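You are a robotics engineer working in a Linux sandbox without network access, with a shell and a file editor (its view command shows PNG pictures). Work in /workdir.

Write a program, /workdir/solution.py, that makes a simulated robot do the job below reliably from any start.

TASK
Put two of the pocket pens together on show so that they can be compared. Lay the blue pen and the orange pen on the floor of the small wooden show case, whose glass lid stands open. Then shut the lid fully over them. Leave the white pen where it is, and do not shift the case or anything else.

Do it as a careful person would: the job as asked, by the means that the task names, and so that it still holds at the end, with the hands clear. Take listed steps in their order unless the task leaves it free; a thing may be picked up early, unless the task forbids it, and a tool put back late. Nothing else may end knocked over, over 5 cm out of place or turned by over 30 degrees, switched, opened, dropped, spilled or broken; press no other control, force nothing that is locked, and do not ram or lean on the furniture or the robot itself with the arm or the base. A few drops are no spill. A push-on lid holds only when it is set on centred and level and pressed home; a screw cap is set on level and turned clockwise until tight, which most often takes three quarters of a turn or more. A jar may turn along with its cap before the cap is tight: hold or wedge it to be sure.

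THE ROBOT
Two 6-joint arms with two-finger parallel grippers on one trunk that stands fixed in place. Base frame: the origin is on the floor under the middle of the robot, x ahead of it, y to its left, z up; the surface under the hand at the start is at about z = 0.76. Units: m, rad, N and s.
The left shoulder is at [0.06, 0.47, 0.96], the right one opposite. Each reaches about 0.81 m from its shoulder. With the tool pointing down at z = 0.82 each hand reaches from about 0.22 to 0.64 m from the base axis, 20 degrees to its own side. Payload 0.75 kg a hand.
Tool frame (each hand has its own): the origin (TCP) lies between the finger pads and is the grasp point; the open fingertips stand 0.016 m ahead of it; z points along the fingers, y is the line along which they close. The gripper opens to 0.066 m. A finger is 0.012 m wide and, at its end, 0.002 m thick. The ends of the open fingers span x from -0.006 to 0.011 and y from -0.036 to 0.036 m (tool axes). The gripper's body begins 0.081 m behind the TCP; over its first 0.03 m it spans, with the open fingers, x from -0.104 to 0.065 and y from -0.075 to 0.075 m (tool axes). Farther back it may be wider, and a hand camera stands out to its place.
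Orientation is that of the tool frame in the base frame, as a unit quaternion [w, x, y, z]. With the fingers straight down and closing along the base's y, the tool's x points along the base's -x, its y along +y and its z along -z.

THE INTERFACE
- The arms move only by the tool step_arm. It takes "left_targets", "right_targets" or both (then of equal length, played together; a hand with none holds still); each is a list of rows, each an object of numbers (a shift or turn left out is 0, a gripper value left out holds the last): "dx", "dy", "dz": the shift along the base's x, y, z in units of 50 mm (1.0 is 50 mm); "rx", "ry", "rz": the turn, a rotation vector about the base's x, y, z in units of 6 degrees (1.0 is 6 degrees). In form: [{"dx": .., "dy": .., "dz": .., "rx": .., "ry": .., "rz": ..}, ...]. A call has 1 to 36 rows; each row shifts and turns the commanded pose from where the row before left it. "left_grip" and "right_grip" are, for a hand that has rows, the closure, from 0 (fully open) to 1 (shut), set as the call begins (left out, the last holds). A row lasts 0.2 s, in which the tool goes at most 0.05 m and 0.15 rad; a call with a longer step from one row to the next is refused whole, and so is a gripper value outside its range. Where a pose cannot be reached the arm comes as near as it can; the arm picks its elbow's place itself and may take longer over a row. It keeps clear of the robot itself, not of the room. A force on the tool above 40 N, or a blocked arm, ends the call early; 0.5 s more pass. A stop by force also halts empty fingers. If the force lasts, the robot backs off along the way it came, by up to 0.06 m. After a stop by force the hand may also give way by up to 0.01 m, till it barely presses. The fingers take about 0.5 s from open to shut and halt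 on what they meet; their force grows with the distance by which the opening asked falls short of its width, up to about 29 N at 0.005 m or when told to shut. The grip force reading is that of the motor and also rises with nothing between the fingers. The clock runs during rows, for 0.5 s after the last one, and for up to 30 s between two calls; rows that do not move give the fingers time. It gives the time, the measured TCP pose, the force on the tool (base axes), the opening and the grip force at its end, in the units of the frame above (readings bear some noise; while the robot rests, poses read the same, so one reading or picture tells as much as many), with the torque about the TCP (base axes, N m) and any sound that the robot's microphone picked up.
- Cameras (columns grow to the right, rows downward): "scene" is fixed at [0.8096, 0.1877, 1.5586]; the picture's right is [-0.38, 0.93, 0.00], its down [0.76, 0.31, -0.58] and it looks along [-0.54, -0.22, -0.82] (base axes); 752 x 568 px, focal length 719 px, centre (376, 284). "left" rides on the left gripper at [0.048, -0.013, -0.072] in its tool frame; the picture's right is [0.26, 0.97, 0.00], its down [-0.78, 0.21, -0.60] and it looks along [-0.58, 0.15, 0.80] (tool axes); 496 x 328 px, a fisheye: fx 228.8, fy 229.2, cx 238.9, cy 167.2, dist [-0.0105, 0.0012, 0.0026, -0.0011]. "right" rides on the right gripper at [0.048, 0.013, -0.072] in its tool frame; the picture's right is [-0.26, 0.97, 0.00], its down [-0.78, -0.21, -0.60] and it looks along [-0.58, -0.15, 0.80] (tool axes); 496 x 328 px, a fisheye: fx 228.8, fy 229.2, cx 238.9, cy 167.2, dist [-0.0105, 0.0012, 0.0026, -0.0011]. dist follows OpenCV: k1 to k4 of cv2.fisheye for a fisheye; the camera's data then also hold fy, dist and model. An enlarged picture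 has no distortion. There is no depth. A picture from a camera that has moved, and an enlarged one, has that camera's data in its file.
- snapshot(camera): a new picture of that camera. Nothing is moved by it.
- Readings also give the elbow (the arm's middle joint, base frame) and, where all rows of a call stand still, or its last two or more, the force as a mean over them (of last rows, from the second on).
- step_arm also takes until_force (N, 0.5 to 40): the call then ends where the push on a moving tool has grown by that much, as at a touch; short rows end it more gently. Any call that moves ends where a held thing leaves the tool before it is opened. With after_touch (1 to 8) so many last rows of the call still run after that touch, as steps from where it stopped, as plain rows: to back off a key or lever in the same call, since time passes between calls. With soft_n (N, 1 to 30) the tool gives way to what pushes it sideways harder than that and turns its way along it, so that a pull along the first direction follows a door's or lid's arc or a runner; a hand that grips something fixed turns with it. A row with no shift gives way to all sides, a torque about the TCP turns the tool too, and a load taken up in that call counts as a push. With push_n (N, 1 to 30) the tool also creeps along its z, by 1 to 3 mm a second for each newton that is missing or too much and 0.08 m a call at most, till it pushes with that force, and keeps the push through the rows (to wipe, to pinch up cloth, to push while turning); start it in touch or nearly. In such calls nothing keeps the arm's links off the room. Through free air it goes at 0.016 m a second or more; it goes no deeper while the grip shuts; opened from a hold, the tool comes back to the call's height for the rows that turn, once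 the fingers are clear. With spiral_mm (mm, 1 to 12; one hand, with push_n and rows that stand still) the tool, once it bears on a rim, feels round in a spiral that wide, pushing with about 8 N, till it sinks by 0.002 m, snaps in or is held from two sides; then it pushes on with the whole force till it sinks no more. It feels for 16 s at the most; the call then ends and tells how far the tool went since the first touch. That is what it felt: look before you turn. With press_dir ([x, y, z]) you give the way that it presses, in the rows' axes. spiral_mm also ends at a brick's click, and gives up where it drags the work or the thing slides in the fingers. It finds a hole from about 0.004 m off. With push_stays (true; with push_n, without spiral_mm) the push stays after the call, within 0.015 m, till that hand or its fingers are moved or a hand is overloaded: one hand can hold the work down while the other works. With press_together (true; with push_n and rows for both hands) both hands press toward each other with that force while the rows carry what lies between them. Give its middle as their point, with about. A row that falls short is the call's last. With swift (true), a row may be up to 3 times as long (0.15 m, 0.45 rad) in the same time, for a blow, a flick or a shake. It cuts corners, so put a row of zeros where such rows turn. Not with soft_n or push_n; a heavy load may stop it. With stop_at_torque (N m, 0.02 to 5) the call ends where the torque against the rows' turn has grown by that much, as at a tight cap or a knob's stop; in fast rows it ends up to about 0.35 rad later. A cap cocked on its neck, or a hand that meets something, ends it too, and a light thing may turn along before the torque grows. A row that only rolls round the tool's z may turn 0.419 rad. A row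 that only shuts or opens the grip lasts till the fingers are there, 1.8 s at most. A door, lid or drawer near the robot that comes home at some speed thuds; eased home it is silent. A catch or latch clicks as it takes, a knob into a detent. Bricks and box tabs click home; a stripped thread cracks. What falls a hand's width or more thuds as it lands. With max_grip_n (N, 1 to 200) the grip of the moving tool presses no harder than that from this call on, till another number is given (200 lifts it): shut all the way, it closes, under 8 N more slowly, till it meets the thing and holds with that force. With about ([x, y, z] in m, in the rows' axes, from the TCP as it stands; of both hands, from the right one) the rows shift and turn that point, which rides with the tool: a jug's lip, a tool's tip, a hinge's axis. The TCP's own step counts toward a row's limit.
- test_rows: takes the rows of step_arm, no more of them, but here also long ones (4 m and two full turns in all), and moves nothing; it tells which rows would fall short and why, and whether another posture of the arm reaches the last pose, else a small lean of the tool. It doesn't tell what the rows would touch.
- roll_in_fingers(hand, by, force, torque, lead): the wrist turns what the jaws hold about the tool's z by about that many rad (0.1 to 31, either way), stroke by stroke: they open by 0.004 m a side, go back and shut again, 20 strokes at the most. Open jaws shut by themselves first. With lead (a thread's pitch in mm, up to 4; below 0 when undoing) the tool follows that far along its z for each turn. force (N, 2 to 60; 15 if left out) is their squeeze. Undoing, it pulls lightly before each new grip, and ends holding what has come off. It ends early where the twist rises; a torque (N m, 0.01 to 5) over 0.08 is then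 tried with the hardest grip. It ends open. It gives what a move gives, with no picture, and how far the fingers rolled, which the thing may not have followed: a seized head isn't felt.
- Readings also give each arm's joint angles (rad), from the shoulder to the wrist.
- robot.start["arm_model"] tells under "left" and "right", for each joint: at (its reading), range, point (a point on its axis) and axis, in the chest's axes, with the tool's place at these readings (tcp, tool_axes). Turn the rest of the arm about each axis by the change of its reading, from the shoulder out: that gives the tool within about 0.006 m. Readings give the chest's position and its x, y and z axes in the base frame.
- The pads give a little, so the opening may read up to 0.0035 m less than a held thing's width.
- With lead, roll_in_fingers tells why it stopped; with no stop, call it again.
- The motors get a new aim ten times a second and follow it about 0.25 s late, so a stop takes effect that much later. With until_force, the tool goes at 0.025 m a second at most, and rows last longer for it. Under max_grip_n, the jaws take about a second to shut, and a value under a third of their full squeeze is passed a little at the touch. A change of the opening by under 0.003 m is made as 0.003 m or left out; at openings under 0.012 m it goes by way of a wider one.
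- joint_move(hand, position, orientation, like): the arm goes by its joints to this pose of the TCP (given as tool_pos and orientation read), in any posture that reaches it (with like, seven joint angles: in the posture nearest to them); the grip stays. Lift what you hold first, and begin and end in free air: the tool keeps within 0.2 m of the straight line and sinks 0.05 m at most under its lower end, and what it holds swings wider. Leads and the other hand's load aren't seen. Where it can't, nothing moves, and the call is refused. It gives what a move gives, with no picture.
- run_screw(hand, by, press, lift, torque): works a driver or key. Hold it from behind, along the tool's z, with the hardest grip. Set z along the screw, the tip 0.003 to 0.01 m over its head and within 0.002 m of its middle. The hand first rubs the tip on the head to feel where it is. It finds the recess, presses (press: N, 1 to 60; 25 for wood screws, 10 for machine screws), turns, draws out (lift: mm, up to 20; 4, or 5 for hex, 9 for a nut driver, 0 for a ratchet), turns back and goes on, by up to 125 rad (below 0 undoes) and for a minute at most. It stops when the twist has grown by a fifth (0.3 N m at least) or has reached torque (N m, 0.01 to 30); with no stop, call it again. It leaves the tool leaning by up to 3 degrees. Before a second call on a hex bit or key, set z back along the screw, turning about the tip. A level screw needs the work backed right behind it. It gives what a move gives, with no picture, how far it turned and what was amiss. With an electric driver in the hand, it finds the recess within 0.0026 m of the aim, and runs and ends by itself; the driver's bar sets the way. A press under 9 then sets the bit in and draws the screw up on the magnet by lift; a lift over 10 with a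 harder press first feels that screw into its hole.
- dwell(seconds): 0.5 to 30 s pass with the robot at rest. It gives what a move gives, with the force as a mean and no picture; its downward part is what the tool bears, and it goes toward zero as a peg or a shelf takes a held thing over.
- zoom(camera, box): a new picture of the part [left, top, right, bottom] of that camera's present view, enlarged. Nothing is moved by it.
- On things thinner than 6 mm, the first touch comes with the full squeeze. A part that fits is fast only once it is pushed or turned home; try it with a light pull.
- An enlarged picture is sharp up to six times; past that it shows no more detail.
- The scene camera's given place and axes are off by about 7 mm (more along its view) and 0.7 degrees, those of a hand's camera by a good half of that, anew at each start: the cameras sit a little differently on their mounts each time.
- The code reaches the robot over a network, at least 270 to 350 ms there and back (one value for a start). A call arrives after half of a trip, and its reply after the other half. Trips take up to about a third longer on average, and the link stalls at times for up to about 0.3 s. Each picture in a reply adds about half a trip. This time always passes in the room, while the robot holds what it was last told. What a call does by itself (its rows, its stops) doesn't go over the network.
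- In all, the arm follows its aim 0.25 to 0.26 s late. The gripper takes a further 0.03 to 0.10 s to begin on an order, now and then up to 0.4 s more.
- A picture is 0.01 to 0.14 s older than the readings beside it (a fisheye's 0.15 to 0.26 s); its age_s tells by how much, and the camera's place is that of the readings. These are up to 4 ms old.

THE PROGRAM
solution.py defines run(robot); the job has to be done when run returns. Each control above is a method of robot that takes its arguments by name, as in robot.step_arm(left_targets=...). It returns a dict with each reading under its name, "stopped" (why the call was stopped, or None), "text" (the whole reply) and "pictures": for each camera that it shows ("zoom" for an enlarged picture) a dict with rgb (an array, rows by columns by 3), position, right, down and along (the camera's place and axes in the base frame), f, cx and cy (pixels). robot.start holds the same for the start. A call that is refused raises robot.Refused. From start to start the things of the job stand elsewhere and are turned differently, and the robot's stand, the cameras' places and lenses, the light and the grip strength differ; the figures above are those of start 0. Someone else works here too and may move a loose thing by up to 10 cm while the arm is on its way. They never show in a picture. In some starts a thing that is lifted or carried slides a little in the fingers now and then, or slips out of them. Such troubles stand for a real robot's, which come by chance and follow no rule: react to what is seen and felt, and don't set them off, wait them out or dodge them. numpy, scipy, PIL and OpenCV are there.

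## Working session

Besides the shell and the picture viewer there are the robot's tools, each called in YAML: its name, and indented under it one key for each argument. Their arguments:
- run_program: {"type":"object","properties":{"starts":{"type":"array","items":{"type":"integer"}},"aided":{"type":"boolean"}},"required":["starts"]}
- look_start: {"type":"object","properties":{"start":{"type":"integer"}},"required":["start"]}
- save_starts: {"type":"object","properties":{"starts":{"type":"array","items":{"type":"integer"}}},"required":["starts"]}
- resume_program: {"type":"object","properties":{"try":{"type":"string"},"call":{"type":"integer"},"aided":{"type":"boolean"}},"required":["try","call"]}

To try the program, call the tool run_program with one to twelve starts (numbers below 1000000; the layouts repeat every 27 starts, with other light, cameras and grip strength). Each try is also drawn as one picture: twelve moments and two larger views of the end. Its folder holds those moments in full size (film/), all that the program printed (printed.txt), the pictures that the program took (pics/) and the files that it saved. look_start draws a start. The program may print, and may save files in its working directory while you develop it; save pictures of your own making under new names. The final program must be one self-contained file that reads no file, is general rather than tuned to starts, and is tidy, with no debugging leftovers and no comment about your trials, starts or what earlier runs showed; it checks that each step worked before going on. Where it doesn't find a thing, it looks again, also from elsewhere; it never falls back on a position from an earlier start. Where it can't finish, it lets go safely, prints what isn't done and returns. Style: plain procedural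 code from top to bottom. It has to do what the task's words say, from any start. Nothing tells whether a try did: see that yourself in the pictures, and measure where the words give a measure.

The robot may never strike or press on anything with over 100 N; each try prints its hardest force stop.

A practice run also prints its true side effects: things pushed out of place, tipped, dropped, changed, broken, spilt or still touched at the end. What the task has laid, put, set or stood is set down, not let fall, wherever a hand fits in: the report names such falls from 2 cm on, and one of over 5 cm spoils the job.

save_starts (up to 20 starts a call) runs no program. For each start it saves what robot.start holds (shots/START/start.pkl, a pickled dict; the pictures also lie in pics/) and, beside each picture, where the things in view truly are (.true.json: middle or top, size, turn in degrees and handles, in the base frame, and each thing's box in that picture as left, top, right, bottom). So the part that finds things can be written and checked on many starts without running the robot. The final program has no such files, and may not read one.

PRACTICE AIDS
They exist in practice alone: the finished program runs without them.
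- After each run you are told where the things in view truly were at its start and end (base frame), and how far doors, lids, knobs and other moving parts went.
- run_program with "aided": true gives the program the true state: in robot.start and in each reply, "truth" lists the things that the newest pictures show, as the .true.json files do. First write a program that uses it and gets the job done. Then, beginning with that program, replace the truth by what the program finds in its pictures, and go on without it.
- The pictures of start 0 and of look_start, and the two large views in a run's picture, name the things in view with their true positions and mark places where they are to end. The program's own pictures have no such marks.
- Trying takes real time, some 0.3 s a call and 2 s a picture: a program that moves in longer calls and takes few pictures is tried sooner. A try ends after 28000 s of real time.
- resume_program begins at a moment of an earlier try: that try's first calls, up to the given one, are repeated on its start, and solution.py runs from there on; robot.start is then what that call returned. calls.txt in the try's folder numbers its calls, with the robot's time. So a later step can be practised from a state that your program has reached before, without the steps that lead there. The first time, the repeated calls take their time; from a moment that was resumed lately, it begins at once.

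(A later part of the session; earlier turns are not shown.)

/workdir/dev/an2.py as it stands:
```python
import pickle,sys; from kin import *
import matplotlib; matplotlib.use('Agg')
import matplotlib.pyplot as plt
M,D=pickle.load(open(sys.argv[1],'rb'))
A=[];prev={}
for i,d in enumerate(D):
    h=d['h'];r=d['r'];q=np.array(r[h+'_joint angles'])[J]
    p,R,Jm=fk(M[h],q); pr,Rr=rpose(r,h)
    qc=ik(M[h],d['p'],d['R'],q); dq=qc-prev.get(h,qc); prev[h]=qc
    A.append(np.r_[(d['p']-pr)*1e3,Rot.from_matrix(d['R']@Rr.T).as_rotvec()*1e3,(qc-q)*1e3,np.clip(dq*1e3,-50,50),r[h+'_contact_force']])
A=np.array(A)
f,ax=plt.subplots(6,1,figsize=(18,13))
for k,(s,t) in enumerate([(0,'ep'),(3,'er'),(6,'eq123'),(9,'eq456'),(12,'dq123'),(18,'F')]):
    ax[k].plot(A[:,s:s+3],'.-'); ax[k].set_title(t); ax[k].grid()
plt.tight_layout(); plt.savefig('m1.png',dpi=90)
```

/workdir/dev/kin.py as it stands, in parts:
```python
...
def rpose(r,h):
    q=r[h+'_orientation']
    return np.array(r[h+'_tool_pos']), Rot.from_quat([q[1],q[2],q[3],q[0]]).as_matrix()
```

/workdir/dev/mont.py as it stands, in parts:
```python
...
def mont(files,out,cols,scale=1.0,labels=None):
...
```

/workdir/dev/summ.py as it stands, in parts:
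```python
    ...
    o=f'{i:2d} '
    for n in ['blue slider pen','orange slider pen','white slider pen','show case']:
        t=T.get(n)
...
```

```bash
cd /workdir/dev; cat > plot.py <<'E'
import numpy as np, cv2
def plot(panels,out,W=1700,H=200):
    ims=[]
    for title,Y in panels:
        Y=np.array(Y,float); Y=Y.reshape(len(Y),-1); im=np.full((H,W,3),255,np.uint8)
        lo,hi=min(np.nanmin(Y),0),max(np.nanmax(Y),0); f=lambda y:int(H-8-(y-lo)/(hi-lo+1e-9)*(H-16))
        st=10**np.floor(np.log10(hi-lo+1e-9)); st=st/2 if (hi-lo)/st<3 else st
        for g in np.arange(np.ceil(lo/st)*st,hi,st):
            cv2.line(im,(40,f(g)),(W,f(g)),(120,)*3 if abs(g)<1e-9 else (220,)*3,1); cv2.putText(im,f'{g:g}',(0,f(g)+4),0,.4,(0,0,0))
        X=40+np.arange(len(Y))*(W-45)/max(1,len(Y)-1)
        for i in range(0,len(Y),10): cv2.putText(im,str(i),(int(X[i]),H-1),0,.35,(90,)*3)
        for k in range(Y.shape[1]):
            c=[(0,0,220),(0,150,0),(220,0,0),(0,160,220),(160,0,160),(0,0,0)][k%6]
            P=np.array([[int(x),f(y)] for x,y in zip(X,Y[:,k])]); cv2.polylines(im,[P],False,c,1,cv2.LINE_AA)
            for p in P: cv2.circle(im,tuple(map(int,p)),2,c,-1)
        cv2.putText(im,title,(50,14),0,.5,(0,0,0)); im[-1]=0; ims.append(im)
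    cv2.imwrite(out,np.vstack(ims))
E
sed -i '/matplotlib/d;/^f,ax/,$d' an2.py; cat >> an2.py <<'E'
from plot import plot
plot([(t,A[:,s:s+3]) for s,t in [(0,'ep'),(3,'er'),(6,'eq123'),(9,'eq456'),(12,'dq123'),(18,'F')]],'m1.png')
E
python3 an2.py ../runs/005_start2/data.pkl
```

```text
(no output)
```

View /workdir/dev/m1.png

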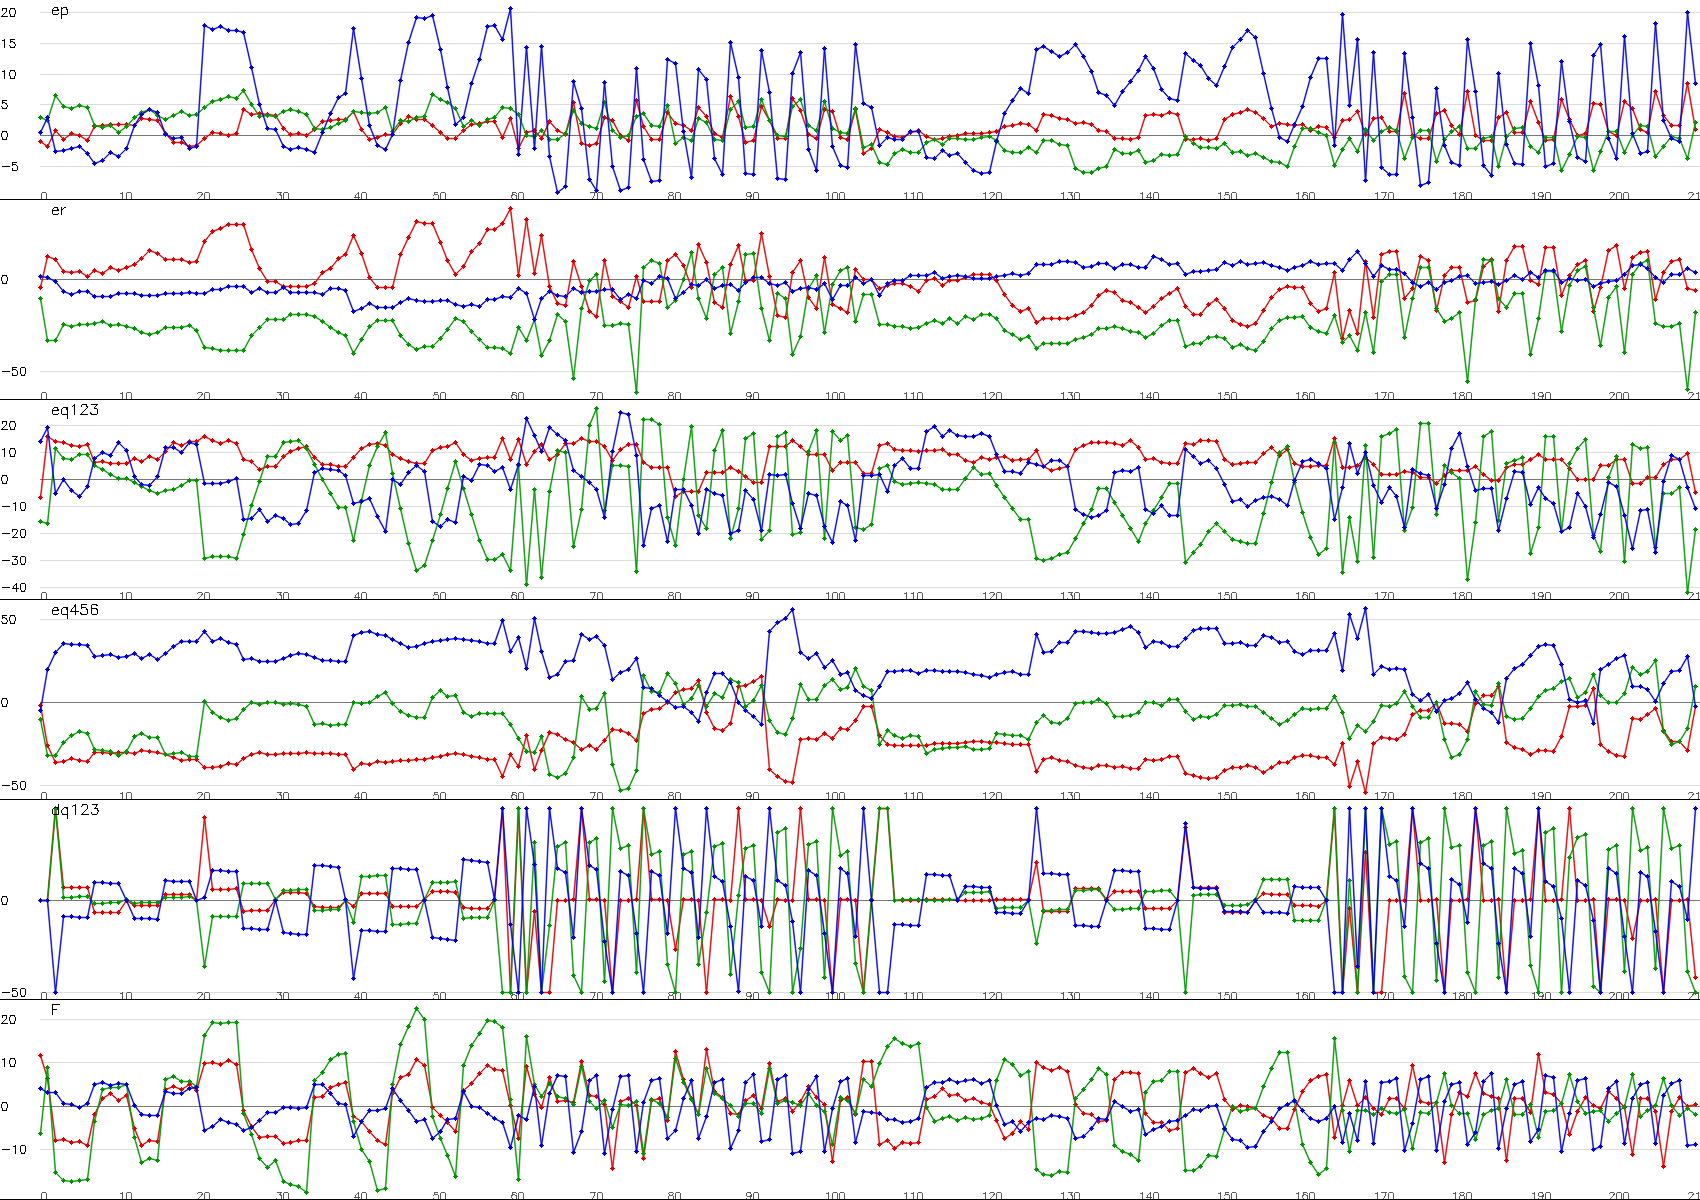

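```bash
cd /workdir/dev; cat > vis.py <<'E'
import numpy as np, cv2
from scipy.spatial.transform import Rotation as Rot
from scipy.ndimage import map_coordinates
TABLE=0.76
G=dict(hx=.056,hy=.073,top=.026,L0=.001,L1=.113,t0=0.,t1=.008,ly=.073,fw=.012)
def rot(v): return Rot.from_rotvec(v).as_matrix()
def rz(a): return rot([0,0,a])
def cam_axes(pic): return np.c_[pic['right'],pic['down'],pic['along']]
def pixels(pic,Pc):
    if pic.get('model')=='fisheye':
        r=np.maximum(np.hypot(Pc[...,0],Pc[...,1]),1e-9); a=np.arctan2(r,Pc[...,2]); k=pic['dist']; a2=a*a
        s=a*(1+a2*(k[0]+a2*(k[1]+a2*(k[2]+a2*k[3]))))/r
    else: s=1/np.maximum(Pc[...,2],1e-4)
    return np.stack([pic['cx']+pic['f']*s*Pc[...,0],pic['cy']+pic.get('fy',pic['f'])*s*Pc[...,1]],-1)
def sample(img,uv):
    return map_coordinates(img,[uv[...,1],uv[...,0]],order=1,mode='nearest')
def lid_frame(angle):
    c,s=np.cos(angle),np.sin(angle)
    return np.array([.057,0,.026]),np.array([[-c,0,s],[0,-1,0],[s,0,c]]).T
def case_boxes(angle,G=G):
    o,A=lid_frame(angle); B=[(np.array([0,0,G['top']/2]),np.eye(3),np.array([G['hx'],G['hy'],G['top']/2]))]
    L0,L1,ly,fw=G['L0'],G['L1'],G['ly'],G['fw']
    for a0,a1,b0,b1 in [(L0,L0+fw,-ly,ly),(L1-fw,L1,-ly,ly),(L0,L1,-ly,-ly+fw),(L0,L1,ly-fw,ly)]:
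        lo=np.array([a0,b0,G['t0']]);hi=np.array([a1,b1,G['t1']])
        B.append((o+A@(lo+hi)/2,A,(hi-lo)/2))
    return B
def hits(boxes,eye,P):
    out=np.zeros(len(P),bool)
    for c,A,h in boxes:
        e=(eye-c)@A; d=(P-eye)@A; d[np.abs(d)<1e-9]=1e-9
        t0,t1=(-h-e)/d,(h-e)/d
        out|=np.minimum(t0,t1).max(1)<np.maximum(t0,t1).min(1)
    return out
def outline(boxes,eye,step=.004,keys=False):
    P,D,K=[],[],[]
    for n,(c,A,h) in enumerate(boxes):
        e=(eye-c)@A
        for k in range(3):
            i,j=(k+1)%3,(k+2)%3
            for si in(-1,1):
                for sj in(-1,1):
                    if (si*e[i]>h[i])==(sj*e[j]>h[j]) or h[k]<.007: continue
                    p=np.zeros((int(2*h[k]/step),3)); p[:,k]=np.linspace(-h[k]+.004,h[k]-.004,len(p)); p[:,i]=si*h[i]; p[:,j]=sj*h[j]
                    d=np.cross(np.eye(3)[k],p-e); d/=np.linalg.norm(d,axis=1)[:,None]; d*=np.sign(d[:,i]*si+d[:,j]*sj)[:,None]
                    P.append(c+p@A.T); D.append(d@A.T); K.append(np.c_[np.full(len(p),n),p/h])
    P,D,K=np.vstack(P),np.vstack(D),np.vstack(K)
    free=~hits(boxes,eye,P+.002*D)&~hits(boxes,eye,P+.005*D)
    return (P[free],D[free],K[free]) if keys else (P[free],D[free])
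def finger_points(opening,side):
    return np.array([[x,side*(opening/2+y),.016-z] for z,w,t in[(0,.006,.002),(.02,.014,.012),(.04,.021,.022),(.062,.03,.03),(.075,.028,.03),(.095,.024,.028)] for x in np.linspace(-w,w,5) for y in np.linspace(0,t,4)])
def valid_mask(pic,tool=None,opening=None):
    h,w=pic['rgb'].shape[:2]; m=np.ones((h,w),np.uint8)
    if tool is not None:
        p,R=tool
        for side in(-1,1):
            F=finger_points(opening,side)
            for i in range(5):
                uv=pixels(pic,(F[20*i:20*i+40]@R.T+p-pic['position'])@cam_axes(pic))
                cv2.fillConvexPoly(m,cv2.convexHull(uv.astype(np.int32)),0)
        m=cv2.erode(m,np.ones((25,25),np.uint8))
        v,u=np.mgrid[:h,:w]; m[np.hypot(u-pic['cx'],v-pic['cy'])>1.03*pic['f']]=0
    m[:2]=m[-2:]=0; m[:,:2]=m[:,-2:]=0
    return m.astype(np.float32)
def brightness(pic):
    return cv2.GaussianBlur(np.sqrt(pic['rgb'].astype(np.float32).mean(2)+4),(0,0),.7)
def find_edges(img,mask,uv,n,reach):
    s=np.arange(-reach-2,reach+2.01,.5); line=uv[:,None]+s[:,None]*n[:,None]
    v=sample(img,line); g=(v[:,6:]-v[:,:-6])/(v[:,6:]+v[:,:-6])*2; s=s[3:-3]
    k=np.clip((g*np.exp(-.5*(s/reach)**2)).argmax(1),1,len(s)-2); i=np.arange(len(uv))
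    g=v[:,6:]-v[:,:-6]; rel=2*g[i,k]/(v[i,k]+v[i,k+6])
    k=np.clip(k+np.stack([g[i,k-1],g[i,k],g[i,k+1]]).argmax(0)-1,1,len(s)-2)
    a,b,c=g[i,k-1],g[i,k],g[i,k+1]
    off=s[k]+.5*np.clip(.5*(a-c)/np.minimum(a-2*b+c,-1e-6),-1,1)
    seen=sample(mask,uv-2*n)*sample(mask,uv+2*n)>.99
    return off,seen&(rel>.08),seen
def fit_case(pic,mask,C,c,angle,span=.04,G=G,pivot=None):
    """C,c: axes and place of the camera in the case frame."""
    img=brightness(pic); L=np.log(img); boxes=case_boxes(angle,G)
    P,D=outline(boxes,c,.008); best=(-9,)
    for yaw in np.radians([-5,0,5]):
        g=np.arange(-span,span+1e-6,.003); T=np.stack(np.meshgrid(g,g,[0]),-1).reshape(-1,1,3)
        Q=P@rz(yaw).T+T-c; E=.004*D@rz(yaw).T
        a,b=pixels(pic,(Q+E)@C),pixels(pic,(Q-E)@C); w=sample(mask,a)*sample(mask,b)
        sc=(w*np.clip(sample(L,a)-sample(L,b),-.3,.35)).sum(1)/(w.sum(1)+15)
        k=sc.argmax()
        if sc[k]>best[0]: best=(sc[k],yaw,T[k,0])
    _,yaw,T=best; C,c=rz(-yaw)@C,rz(-yaw)@(c-T); C0,c0=C,c
    scale=pic['f']/np.linalg.norm(c)
    for reach in [.010,.010,.007,.005,.004,.003,.003]:
        reach=max(2.5,reach*scale)
        P,D,K=outline(boxes,c,keys=True); uv=pixels(pic,(P-c)@C); n=pixels(pic,(P+1e-4*D-c)@C)-uv; n/=np.linalg.norm(n,axis=1)[:,None]
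        off,ok,seen=find_edges(img,mask,uv,n,reach)
        Jm=np.stack([((pixels(pic,(P@rot(d[3:]).T+d[:3]-c)@C)-uv)*n).sum(1)/1e-5 for d in 1e-5*np.eye(6)],1)
        prior=1/np.array([.015,.015,.015,.07,.07,.07])**2
        Rn=C0@C.T; x0=np.r_[c0-Rn@c,Rot.from_matrix(Rn).as_rotvec()]; x=np.zeros(6)
        for s in (reach,reach/2,reach/3,max(.6,reach/5)):
            w=ok/(1+((off-Jm@x)/s)**2)**2/4
            x=np.linalg.solve((Jm.T*w)@Jm+np.diag(prior),(Jm.T*w)@off-prior*x0)
        Rx=rot(x[3:]); C,c=Rx.T@C,Rx.T@(c-x[:3])
    res=off-Jm@x; good=ok&(np.abs(res)<max(1.2,.001*scale))
    return dict(C=C,c=c,good=good.sum(),seen=seen.sum(),rms=np.sqrt((res[good]**2).mean()) if good.any() else 9,score=best[0],uv=uv,n=n,off=off,ok=ok,g=good,sn=seen,K=K,res=res/scale)
def draw(pic,f,s=2):
    im=cv2.resize(pic['rgb'],None,fx=s,fy=s,interpolation=cv2.INTER_CUBIC)
    for p,g,sn in zip(f['uv'],f['g'],f['sn']):
        cv2.circle(im,tuple(np.round(((p+.5)*s-.5)*8).astype(int).tolist()),8,(0,255,0) if g else (255,0,0) if sn else (0,120,255),-1,cv2.LINE_AA,3)
    return im
def load(png):
    import json
    from PIL import Image
    p={k:np.array(v) if isinstance(v,list) else v for k,v in json.load(open(png[:-4]+'.json')).items()}
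    p['rgb']=np.array(Image.open(png).convert('RGB')); return p
E
cat > t1.py <<'E'
import pickle,sys; from vis import *; from kin import rpose; from mont import mont
np.set_printoptions(suppress=True,linewidth=200,formatter={'float':lambda x:f'{x:6.1f}'})
ims=[]
for run in ['004_start0','005_start2','005_start29']:
  for l in pickle.load(open(f'../runs/{run}/log.pkl','rb')):
    h=l['h'];pic=l['pic'];p,R=rpose(l['r'],h)
    o=np.array({'004':[.43,-.06,.76],'005':[.38,.026,.76]}[run[:3]])
    m=valid_mask(pic,(p,R),l['r'][h+'_opening'])
    C0,c0=cam_axes(pic),pic['position']-o
    f=fit_case(pic,m,C0,c0,np.radians(100))
    E=f['C']@C0.T; tcp=f['c']+E@(p-pic['position'])+o
    print(run,h[0],p*1e3,f['good'],f['seen'],'rms %.2f sc %.2f'%(f['rms'],f['score']),'rot',np.degrees(Rot.from_matrix(E).as_rotvec()),'tcp',(tcp-p)*1e3)
    ims.append(draw(pic,f)[:480])
mont(ims[:6]+ims[6:10]+ims[-2:],'m1.png',3,.66)
E
python3 t1.py
```

```text
004_start0 r [ 399.5  -59.2  949.7] 80 94 rms 0.45 sc 0.24 rot [  -0.9   -0.4   -0.2] tcp [   5.2   13.8   15.8]
004_start0 r [ 399.9  -60.1  930.6] 134 209 rms 0.29 sc 0.25 rot [  -1.9   -4.5    0.8] tcp [ -22.5    9.8    5.5]
004_start0 r [ 399.9  -31.4  898.7] 93 146 rms 0.66 sc 0.25 rot [   0.5   -1.7    2.1] tcp [   4.7   15.1   -3.0]
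004_start0 r [ 408.8  -60.3  835.4] 48 51 rms 0.41 sc 0.17 rot [  -1.1   -9.9    3.0] tcp [ -10.9    9.5  -16.4]
004_start0 r [ 505.8  -59.2  965.9] 109 155 rms 0.40 sc 0.24 rot [  -2.6   -5.1   -0.7] tcp [ -17.6   12.1   13.6]
004_start0 r [ 509.5  -61.2  901.5] 92 116 rms 0.32 sc 0.23 rot [  -2.1   -4.7    0.5] tcp [ -15.4   -2.3    6.4]
005_start2 r [ 329.6   26.5  857.0] 66 82 rms 0.29 sc 0.25 rot [  -1.7    0.4    3.4] tcp [  -3.3  -13.6    6.9]
005_start2 r [ 323.7   18.7  852.4] 91 98 rms 0.38 sc 0.26 rot [  -2.2    3.6    3.3] tcp [   8.2   -3.7    6.2]
005_start2 r [ 344.5   15.5  876.8] 108 133 rms 0.24 sc 0.28 rot [  -2.5   -0.2    3.2] tcp [  -4.7   -4.8    0.9]
005_start2 r [ 311.9    3.1  870.3] 130 132 rms 0.48 sc 0.28 rot [  -2.8   -1.3    3.0] tcp [   3.8   -4.7   -3.4]
005_start2 r [ 330.9  -12.8  903.3] 129 167 rms 0.35 sc 0.28 rot [  -2.1   -0.5    2.7] tcp [  -6.5   -5.8    1.6]
005_start2 r [ 317.9   21.8  911.3] 134 198 rms 0.52 sc 0.27 rot [  -2.1   -2.5    3.6] tcp [ -11.2   -6.7   -0.1]
005_start2 r [ 317.1  -19.1  911.2] 138 200 rms 0.46 sc 0.27 rot [  -1.1   -2.2    4.3] tcp [ -10.2  -10.3   -1.9]
005_start2 r [ 320.1  -23.5  906.6] 127 186 rms 0.45 sc 0.26 rot [  -1.5    0.1    3.3] tcp [  -5.8   -6.0    2.2]
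005_start2 l [ 331.2   32.5  939.9] 136 191 rms 0.38 sc 0.26 rot [  -1.1   -1.2    0.6] tcp [  -1.7  -11.1    3.3]
005_start2 l [ 335.7   46.1  884.7] 108 135 rms 0.51 sc 0.25 rot [  -0.8   -0.0   -0.2] tcp [   1.0   -9.2    4.7]
005_start2 l [ 323.2   50.7  923.8] 163 194 rms 0.48 sc 0.24 rot [  -1.2   -1.9    1.0] tcp [  -5.1  -11.5    3.7]
005_start2 l [ 318.8   28.7  892.1] 130 146 rms 0.49 sc 0.24 rot [  -1.0   -1.9   -1.0] tcp [  -3.3   -7.9    0.3]
005_start2 l [ 328.5   27.1  916.9] 147 190 rms 0.51 sc 0.28 rot [  -1.5   -0.7    0.1] tcp [  -0.8  -10.0    4.0]
005_start2 l [ 312.3   60.4  853.8] 101 122 rms 0.52 sc 0.24 rot [  -0.0    1.3   -0.3] tcp [   1.0  -10.8    7.8]
005_start2 l [ 321.6   77.0  886.9] 123 140 rms 0.53 sc 0.25 rot [  -0.6   -2.0   -0.0] tcp [  -3.4   -9.1    1.4]
005_start2 l [ 325.6   71.4  867.4] 119 121 rms 0.42 sc 0.25 rot [  -0.4   -1.3   -0.3] tcp [  -1.4   -8.8    4.5]
005_start29 r [ 328.2   25.6  854.9] 56 73 rms 0.22 sc 0.20 rot [  -2.1   -4.5    3.7] tcp [  -9.8  -21.8   -8.4]
005_start29 r [ 322.0   18.0  850.4] 100 108 rms 0.34 sc 0.23 rot [  -2.2    1.9    3.4] tcp [  -8.1   -8.2    8.4]
005_start29 r [ 342.8   14.4  874.4] 108 129 rms 0.25 sc 0.26 rot [  -2.8    0.5    3.1] tcp [  -2.6   -8.1   -4.9]
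005_start29 r [ 310.2    3.1  868.3] 122 140 rms 0.44 sc 0.25 rot [  -2.9   -0.5    2.8] tcp [ -18.2   -9.7    9.1]
005_start29 r [ 328.7  -12.6  902.9] 124 158 rms 0.26 sc 0.25 rot [  -2.5    0.4    2.8] tcp [  -3.7   -8.4   -3.8]
005_start29 r [ 314.9   19.9  910.5] 121 182 rms 0.42 sc 0.22 rot [  -2.2   -1.4    3.8] tcp [  -7.4   -9.7   -5.5]
005_start29 r [ 315.8  -20.1  911.7] 123 192 rms 0.48 sc 0.21 rot [  -1.9    0.3    3.5] tcp [  -4.5   -8.7   -4.1]
005_start29 r [ 317.3  -24.0  906.4] 128 174 rms 0.45 sc 0.23 rot [  -2.2    1.9    3.4] tcp [  -1.6   -7.6   -1.7]
005_start29 l [ 330.5   32.1  940.2] 128 195 rms 0.54 sc 0.22 rot [  -3.0   -0.6   -0.2] tcp [   1.2   -2.9   -0.2]
005_start29 l [ 337.0   45.7  884.7] 95 131 rms 0.57 sc 0.19 rot [   0.5   -0.2    5.0] tcp [   5.2  -17.3   -0.5]
005_start29 l [ 323.4   50.3  924.4] 150 195 rms 0.53 sc 0.22 rot [  -1.5   -2.9    2.3] tcp [  -8.7  -11.5   -0.3]
005_start29 l [ 318.2   28.3  892.2] 108 146 rms 0.34 sc 0.21 rot [  -1.8   -0.5   -2.4] tcp [  -0.6   -1.0    0.0]
005_start29 l [ 328.3   27.7  917.0] 131 188 rms 0.50 sc 0.23 rot [  -3.1    0.1   -0.8] tcp [   3.2   -3.7    1.0]
005_start29 l [ 312.9   61.2  853.3] 101 123 rms 0.56 sc 0.23 rot [  -0.6   -1.8    0.7] tcp [   1.5   -9.7   -3.4]
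005_start29 l [ 322.0   77.5  887.1] 99 131 rms 0.48 sc 0.22 rot [  -0.2   -3.1    0.4] tcp [   6.3  -10.4  -11.8]
005_start29 l [ 326.7   73.3  867.2] 90 113 rms 0.52 sc 0.22 rot [  -0.7   -2.4    0.3] tcp [   0.3   -7.8   -3.6]
```

View /workdir/dev/m1.png

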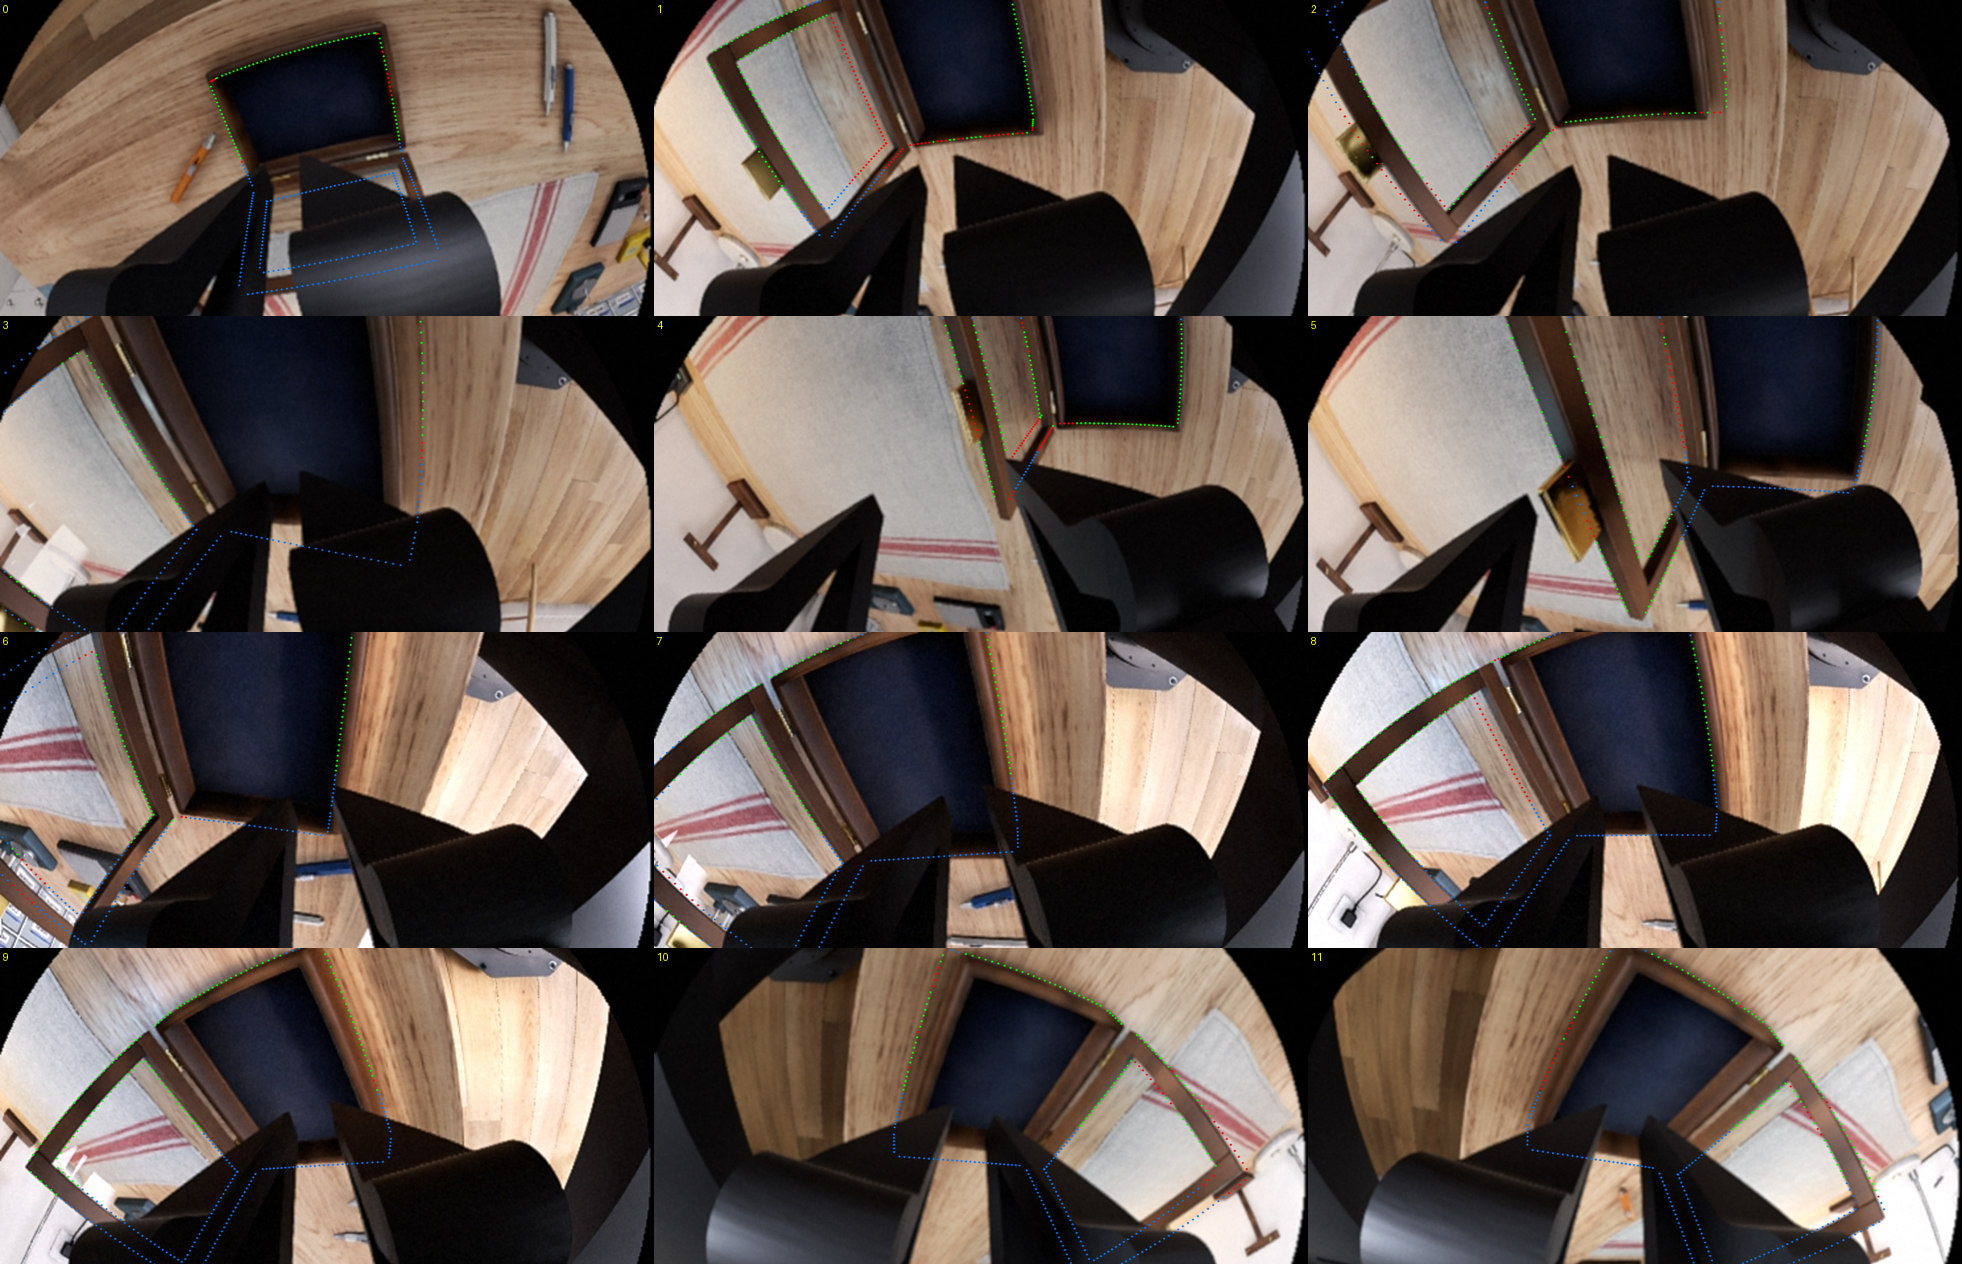

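```bash
cd /workdir/dev; python3 - <<'E'
s=open('vis.py').read()
a=s.index('def brightness'); b=s.index('def fit_case')
s=s[:a]+'''def wood_colour(pic,mask,C,c):
    g=np.linspace(-1,1,25); P=np.stack(np.meshgrid(g*.09,g*.22,[0]),-1).reshape(-1,3)
    P=P[(np.abs(P[:,1])>.09)|(P[:,0]<-.06)]
    uv=pixels(pic,(P-c)@C); uv=np.round(uv[sample(mask,uv)>.99]).astype(int)
    col=pic['rgb'][uv[:,1],uv[:,0]].astype(float) if len(uv)>30 else pic['rgb'][mask>0].astype(float)
    lum=col.sum(1); lo,hi=np.percentile(lum,[45,85])
    return col[(lum>=lo)&(lum<=hi)].mean(0)
def brightness(pic,wood):
    rel=cv2.GaussianBlur(pic['rgb'].astype(np.float32),(0,0),.6)/wood.astype(np.float32)
    return np.clip(rel[...,1:].min(2),0,1.2)
def find_edges(img,mask,uv,n,reach):
    s=np.arange(-reach-2,reach+2.01,.5); line=uv[:,None]+s[:,None]*n[:,None]
    v=sample(img,line); g=v[:,6:]-v[:,:-6]; s=s[3:-3]; i=np.arange(len(uv))
    k=np.clip((g*np.exp(-.25*(s/reach)**2)*(v[:,:-6]<.6)).argmax(1),1,len(s)-2)
    k=np.clip(k+np.stack([g[i,k-1],g[i,k],g[i,k+1]]).argmax(0)-1,1,len(s)-2)
    a,b,c=g[i,k-1],g[i,k],g[i,k+1]
    off=s[k]+.5*np.clip(.5*(a-c)/np.minimum(a-2*b+c,-1e-6),-1,1)
    seen=sample(mask,uv-2*n)*sample(mask,uv+2*n)>.99
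    return off,seen&(b>.1),seen
'''+s[b:]
s=s.replace("img=brightness(pic); L=np.log(img);","img=L=brightness(pic,wood_colour(pic,mask,C,c));").replace("-.3,.35)","-.3,.55)")
s=s.replace("res=res/scale)","res=res/scale,J=Jm,scale=scale)")
open('vis.py','w').write(s)
E
cat > t2.py <<'E'
import pickle,sys,json; from vis import *; from kin import rpose; from mont import mont
np.set_printoptions(suppress=True,linewidth=200,precision=2)
items=[]
for run in ['004_start0','005_start2','005_start29']:
  for l in pickle.load(open(f'../runs/{run}/log.pkl','rb')):
    h=l['h'];pic=l['pic'];p,R=rpose(l['r'],h)
    o=np.array({'004':[.43,-.06,.76],'005':[.38,.026,.76]}[run[:3]])
    items.append((pic,valid_mask(pic,(p,R),l['r'][h+'_opening']),o))
pic=load('../runs/003_start0/pics/001_zoom.png'); items.append((pic,valid_mask(pic),np.array([.43,-.06,.76])))
for i in range(40):
    pic=load(f'../shots/{i}/pics/000_scene.png'); t=[t for t in json.load(open(f'../shots/{i}/pics/000_scene.true.json'))['things'] if t['name']=='show case'][0]
    items.append((pic,valid_mask(pic),np.array(t['centre'][:2]+[.76])))
names=list(G)
def pts(G,K):
    B=case_boxes(np.radians(100),G); return np.array([B[int(k[0])][0]+B[int(k[0])][1]@(k[1:]*B[int(k[0])][2]) for k in K])
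for it in range(4):
    H=np.eye(len(names))/.002**2; b=np.zeros(len(names)); F=[]
    for pic,m,o in items:
        f=fit_case(pic,m,cam_axes(pic),pic['position']-o,np.radians(100),G=G); F.append(f)
        if f['good']<.6*f['seen'] or f['seen']<60: continue
        K=f['K']; u0=pixels(pic,(pts(G,K)-f['c'])@f['C'])
        Jg=np.stack([((pixels(pic,(pts({**G,n:G[n]+1e-5},K)-f['c'])@f['C'])-u0)*f['n']).sum(1)/1e-5 for n in names],1)
        r=f['res']*f['scale']; w=f['ok']/(1+(r/1.5)**2)**2/16; Jm=f['J']
        Hp=(Jm.T*w)@Jm+np.diag(1/np.array([.008]*3+[.05]*3)**2); X=(Jg.T*w)@Jm
        H+=(Jg.T*w)@Jg-X@np.linalg.solve(Hp,X.T); b+=(Jg.T*w)@r-X@np.linalg.solve(Hp,(Jm.T*w)@r)
    k=names.index('ly'); H[k,k]+=1e12
    d=np.linalg.solve(H,b)
    for n,x in zip(names,d): G[n]+=x
    print({n:round(G[n]*1e3,1) for n in names},np.mean([f['good']/f['seen'] for f in F]),np.mean([f['rms'] for f in F]))
ims=[draw(i[0],f)[:480] for i,f in zip(items,F)]
mont(ims[:6]+ims[6:9]+ims[36:38]+[draw(items[38][0],F[38],1)],'m1.png',3,.66)
E
time python3 t2.py
```

```text
{'hx': np.float64(55.7), 'hy': np.float64(73.1), 'top': np.float64(25.0), 'L0': np.float64(1.5), 'L1': np.float64(113.7), 't0': np.float64(0.8), 't1': np.float64(8.1), 'ly': np.float64(73.0), 'fw': np.float64(11.4)} 0.7795361021203702 0.4619728328519035
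{'hx': np.float64(55.6), 'hy': np.float64(73.2), 'top': np.float64(24.1), 'L0': np.float64(1.7), 'L1': np.float64(113.9), 't0': np.float64(1.1), 't1': np.float64(7.9), 'ly': np.float64(73.0), 'fw': np.float64(11.2)} 0.8460809537251872 0.4014619359542012
{'hx': np.float64(55.6), 'hy': np.float64(73.2), 'top': np.float64(23.5), 'L0': np.float64(1.6), 'L1': np.float64(113.9), 't0': np.float64(1.1), 't1': np.float64(7.8), 'ly': np.float64(73.0), 'fw': np.float64(11.2)} 0.8554014223147475 0.3705937286223442
{'hx': np.float64(55.6), 'hy': np.float64(73.2), 'top': np.float64(23.2), 'L0': np.float64(1.5), 'L1': np.float64(113.7), 't0': np.float64(1.1), 't1': np.float64(7.7), 'ly': np.float64(73.0), 'fw': np.float64(11.2)} 0.851856760013667 0.3667154957005455
real	0m29.678s
user	0m28.865s
sys	0m1.060s
```

View /workdir/dev/m1.png

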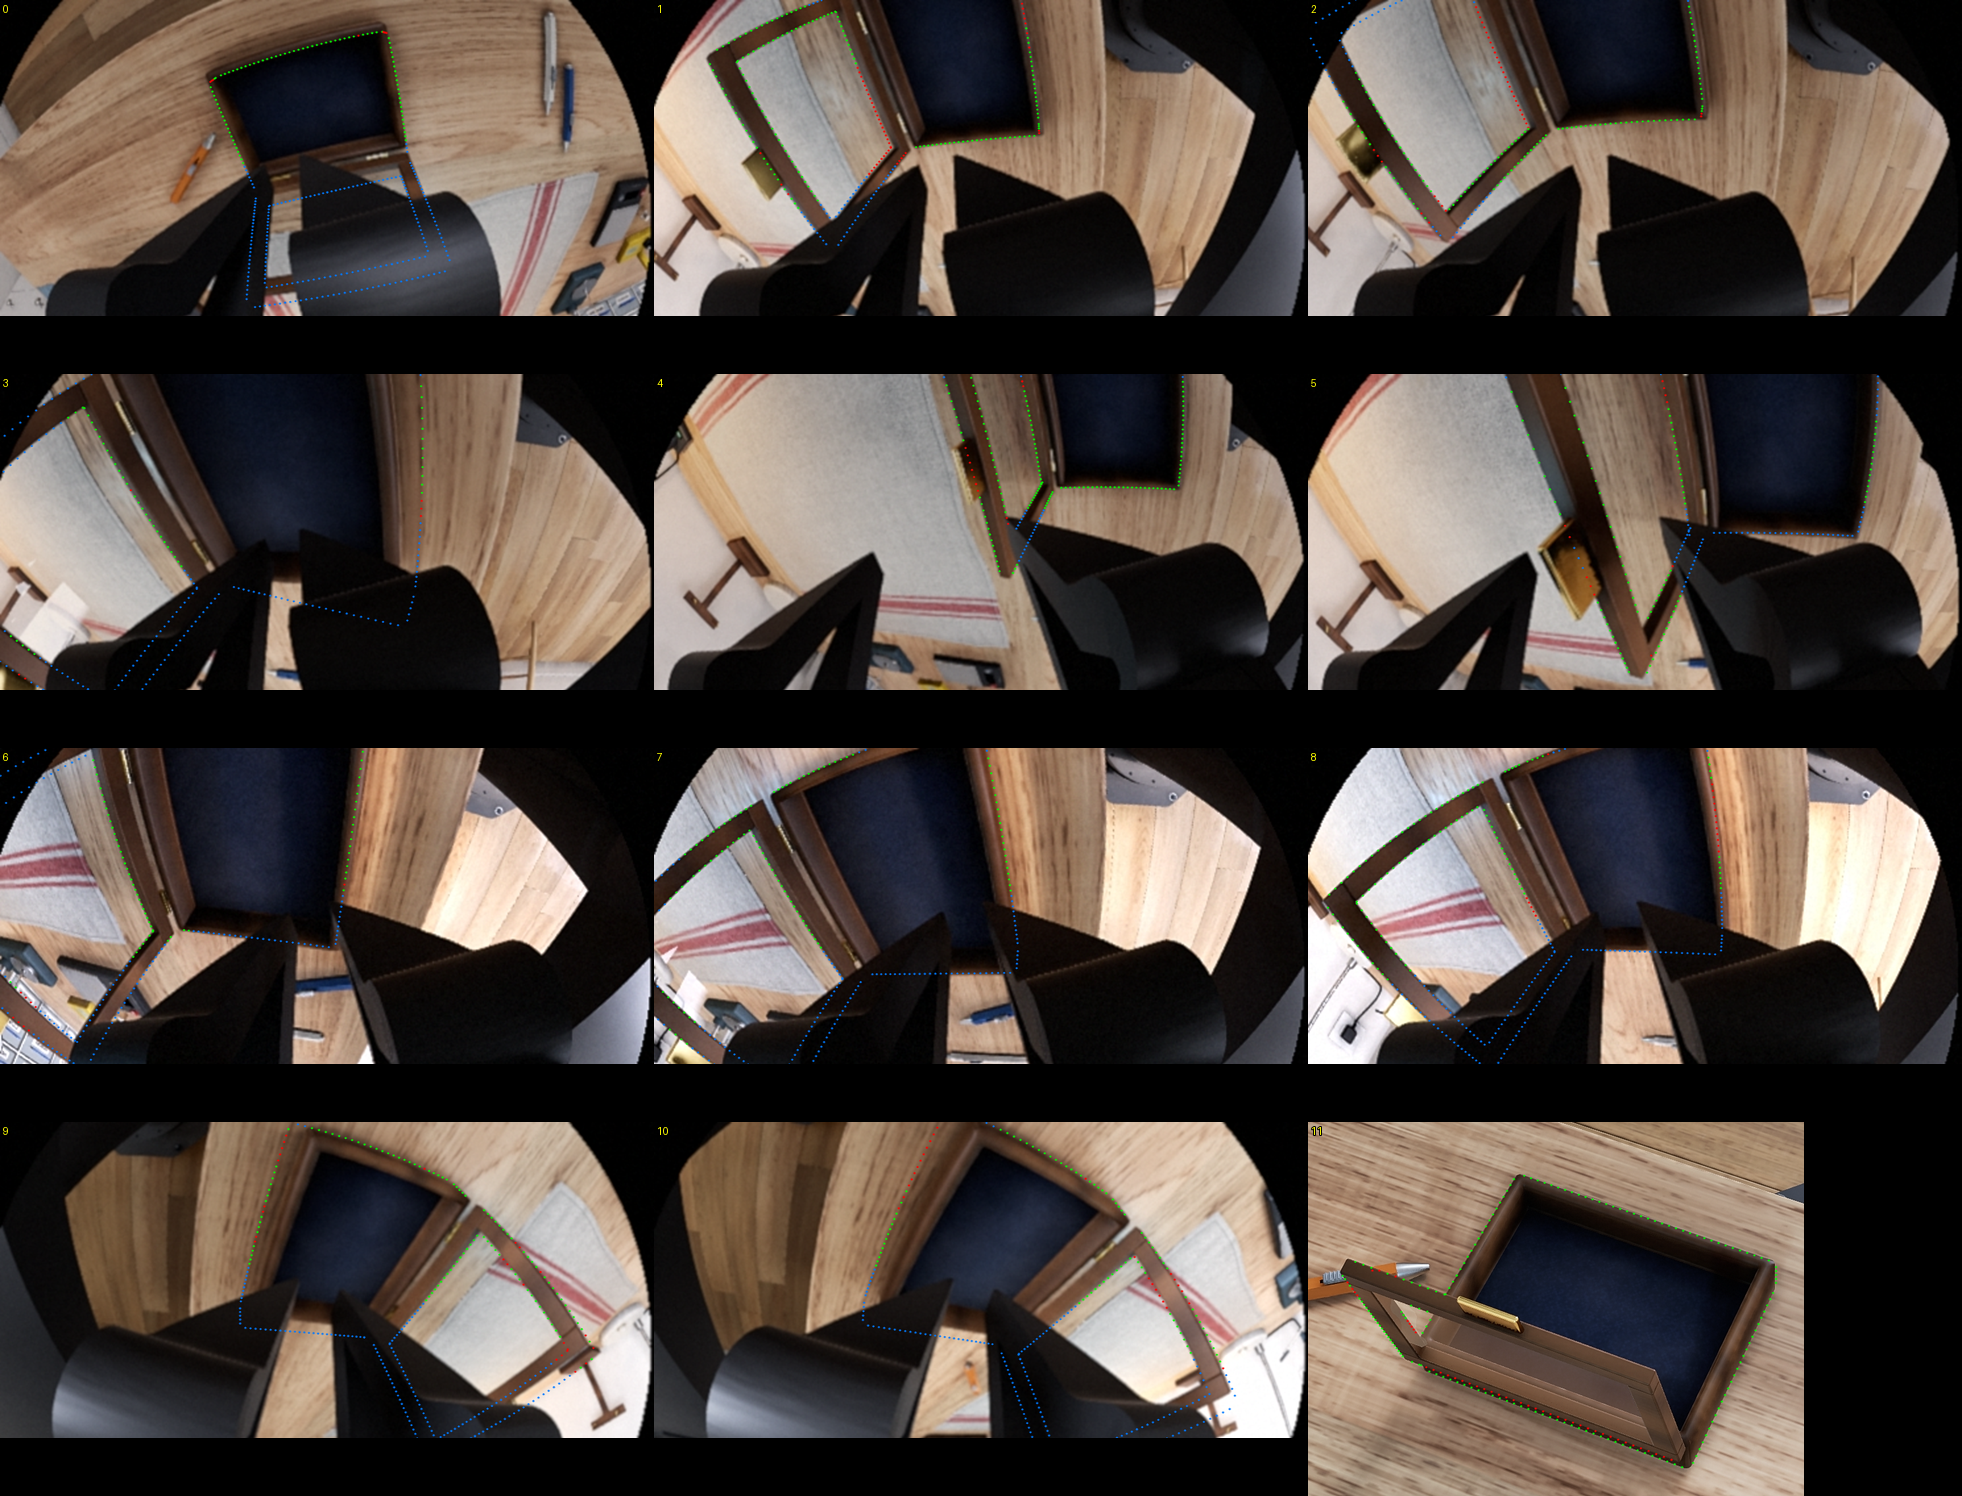

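```bash
cd /workdir/dev; sed -i 's/^G=dict.*/G=dict(hx=.0557,hy=.073,top=.0245,L0=.0015,L1=.1137,t0=.0008,t1=.0078,ly=.073,fw=.0112)/' vis.py; cat > t3.py <<'E'
import pickle,sys; from vis import *; from kin import rpose; from mont import mont
ims=[]
for run,k in [('004_start0',0),('005_start29',14),('005_start2',2)]:
    l=pickle.load(open(f'../runs/{run}/log.pkl','rb'))[k]
    h=l['h'];pic=l['pic'];p,R=rpose(l['r'],h)
    o=np.array({'004':[.43,-.06,.76],'005':[.38,.026,.76]}[run[:3]])
    m=valid_mask(pic,(p,R),l['r'][h+'_opening'])
    C0,c0=cam_axes(pic),pic['position']-o
    w=wood_colour(pic,m,C0,c0); print(w)
    f=fit_case(pic,m,C0,c0,np.radians(100))
    x0=[120,130,60][len(ims)//2]*3
    ims.append(draw(pic,f,3)[:520,x0:x0+850])
    b=(brightness(pic,w)*200*(.7+.3*m)).astype(np.uint8); ims.append(draw({'rgb':np.dstack([b]*3)},f,3)[:520,x0:x0+850])
mont(ims,'m1.png',2,.9)
E
python3 t3.py
```

```text
[153.21641791 122.91044776  98.56716418]
[187.53846154 159.84615385 136.23076923]
[197.16666667 150.83333333 117.08333333]
```

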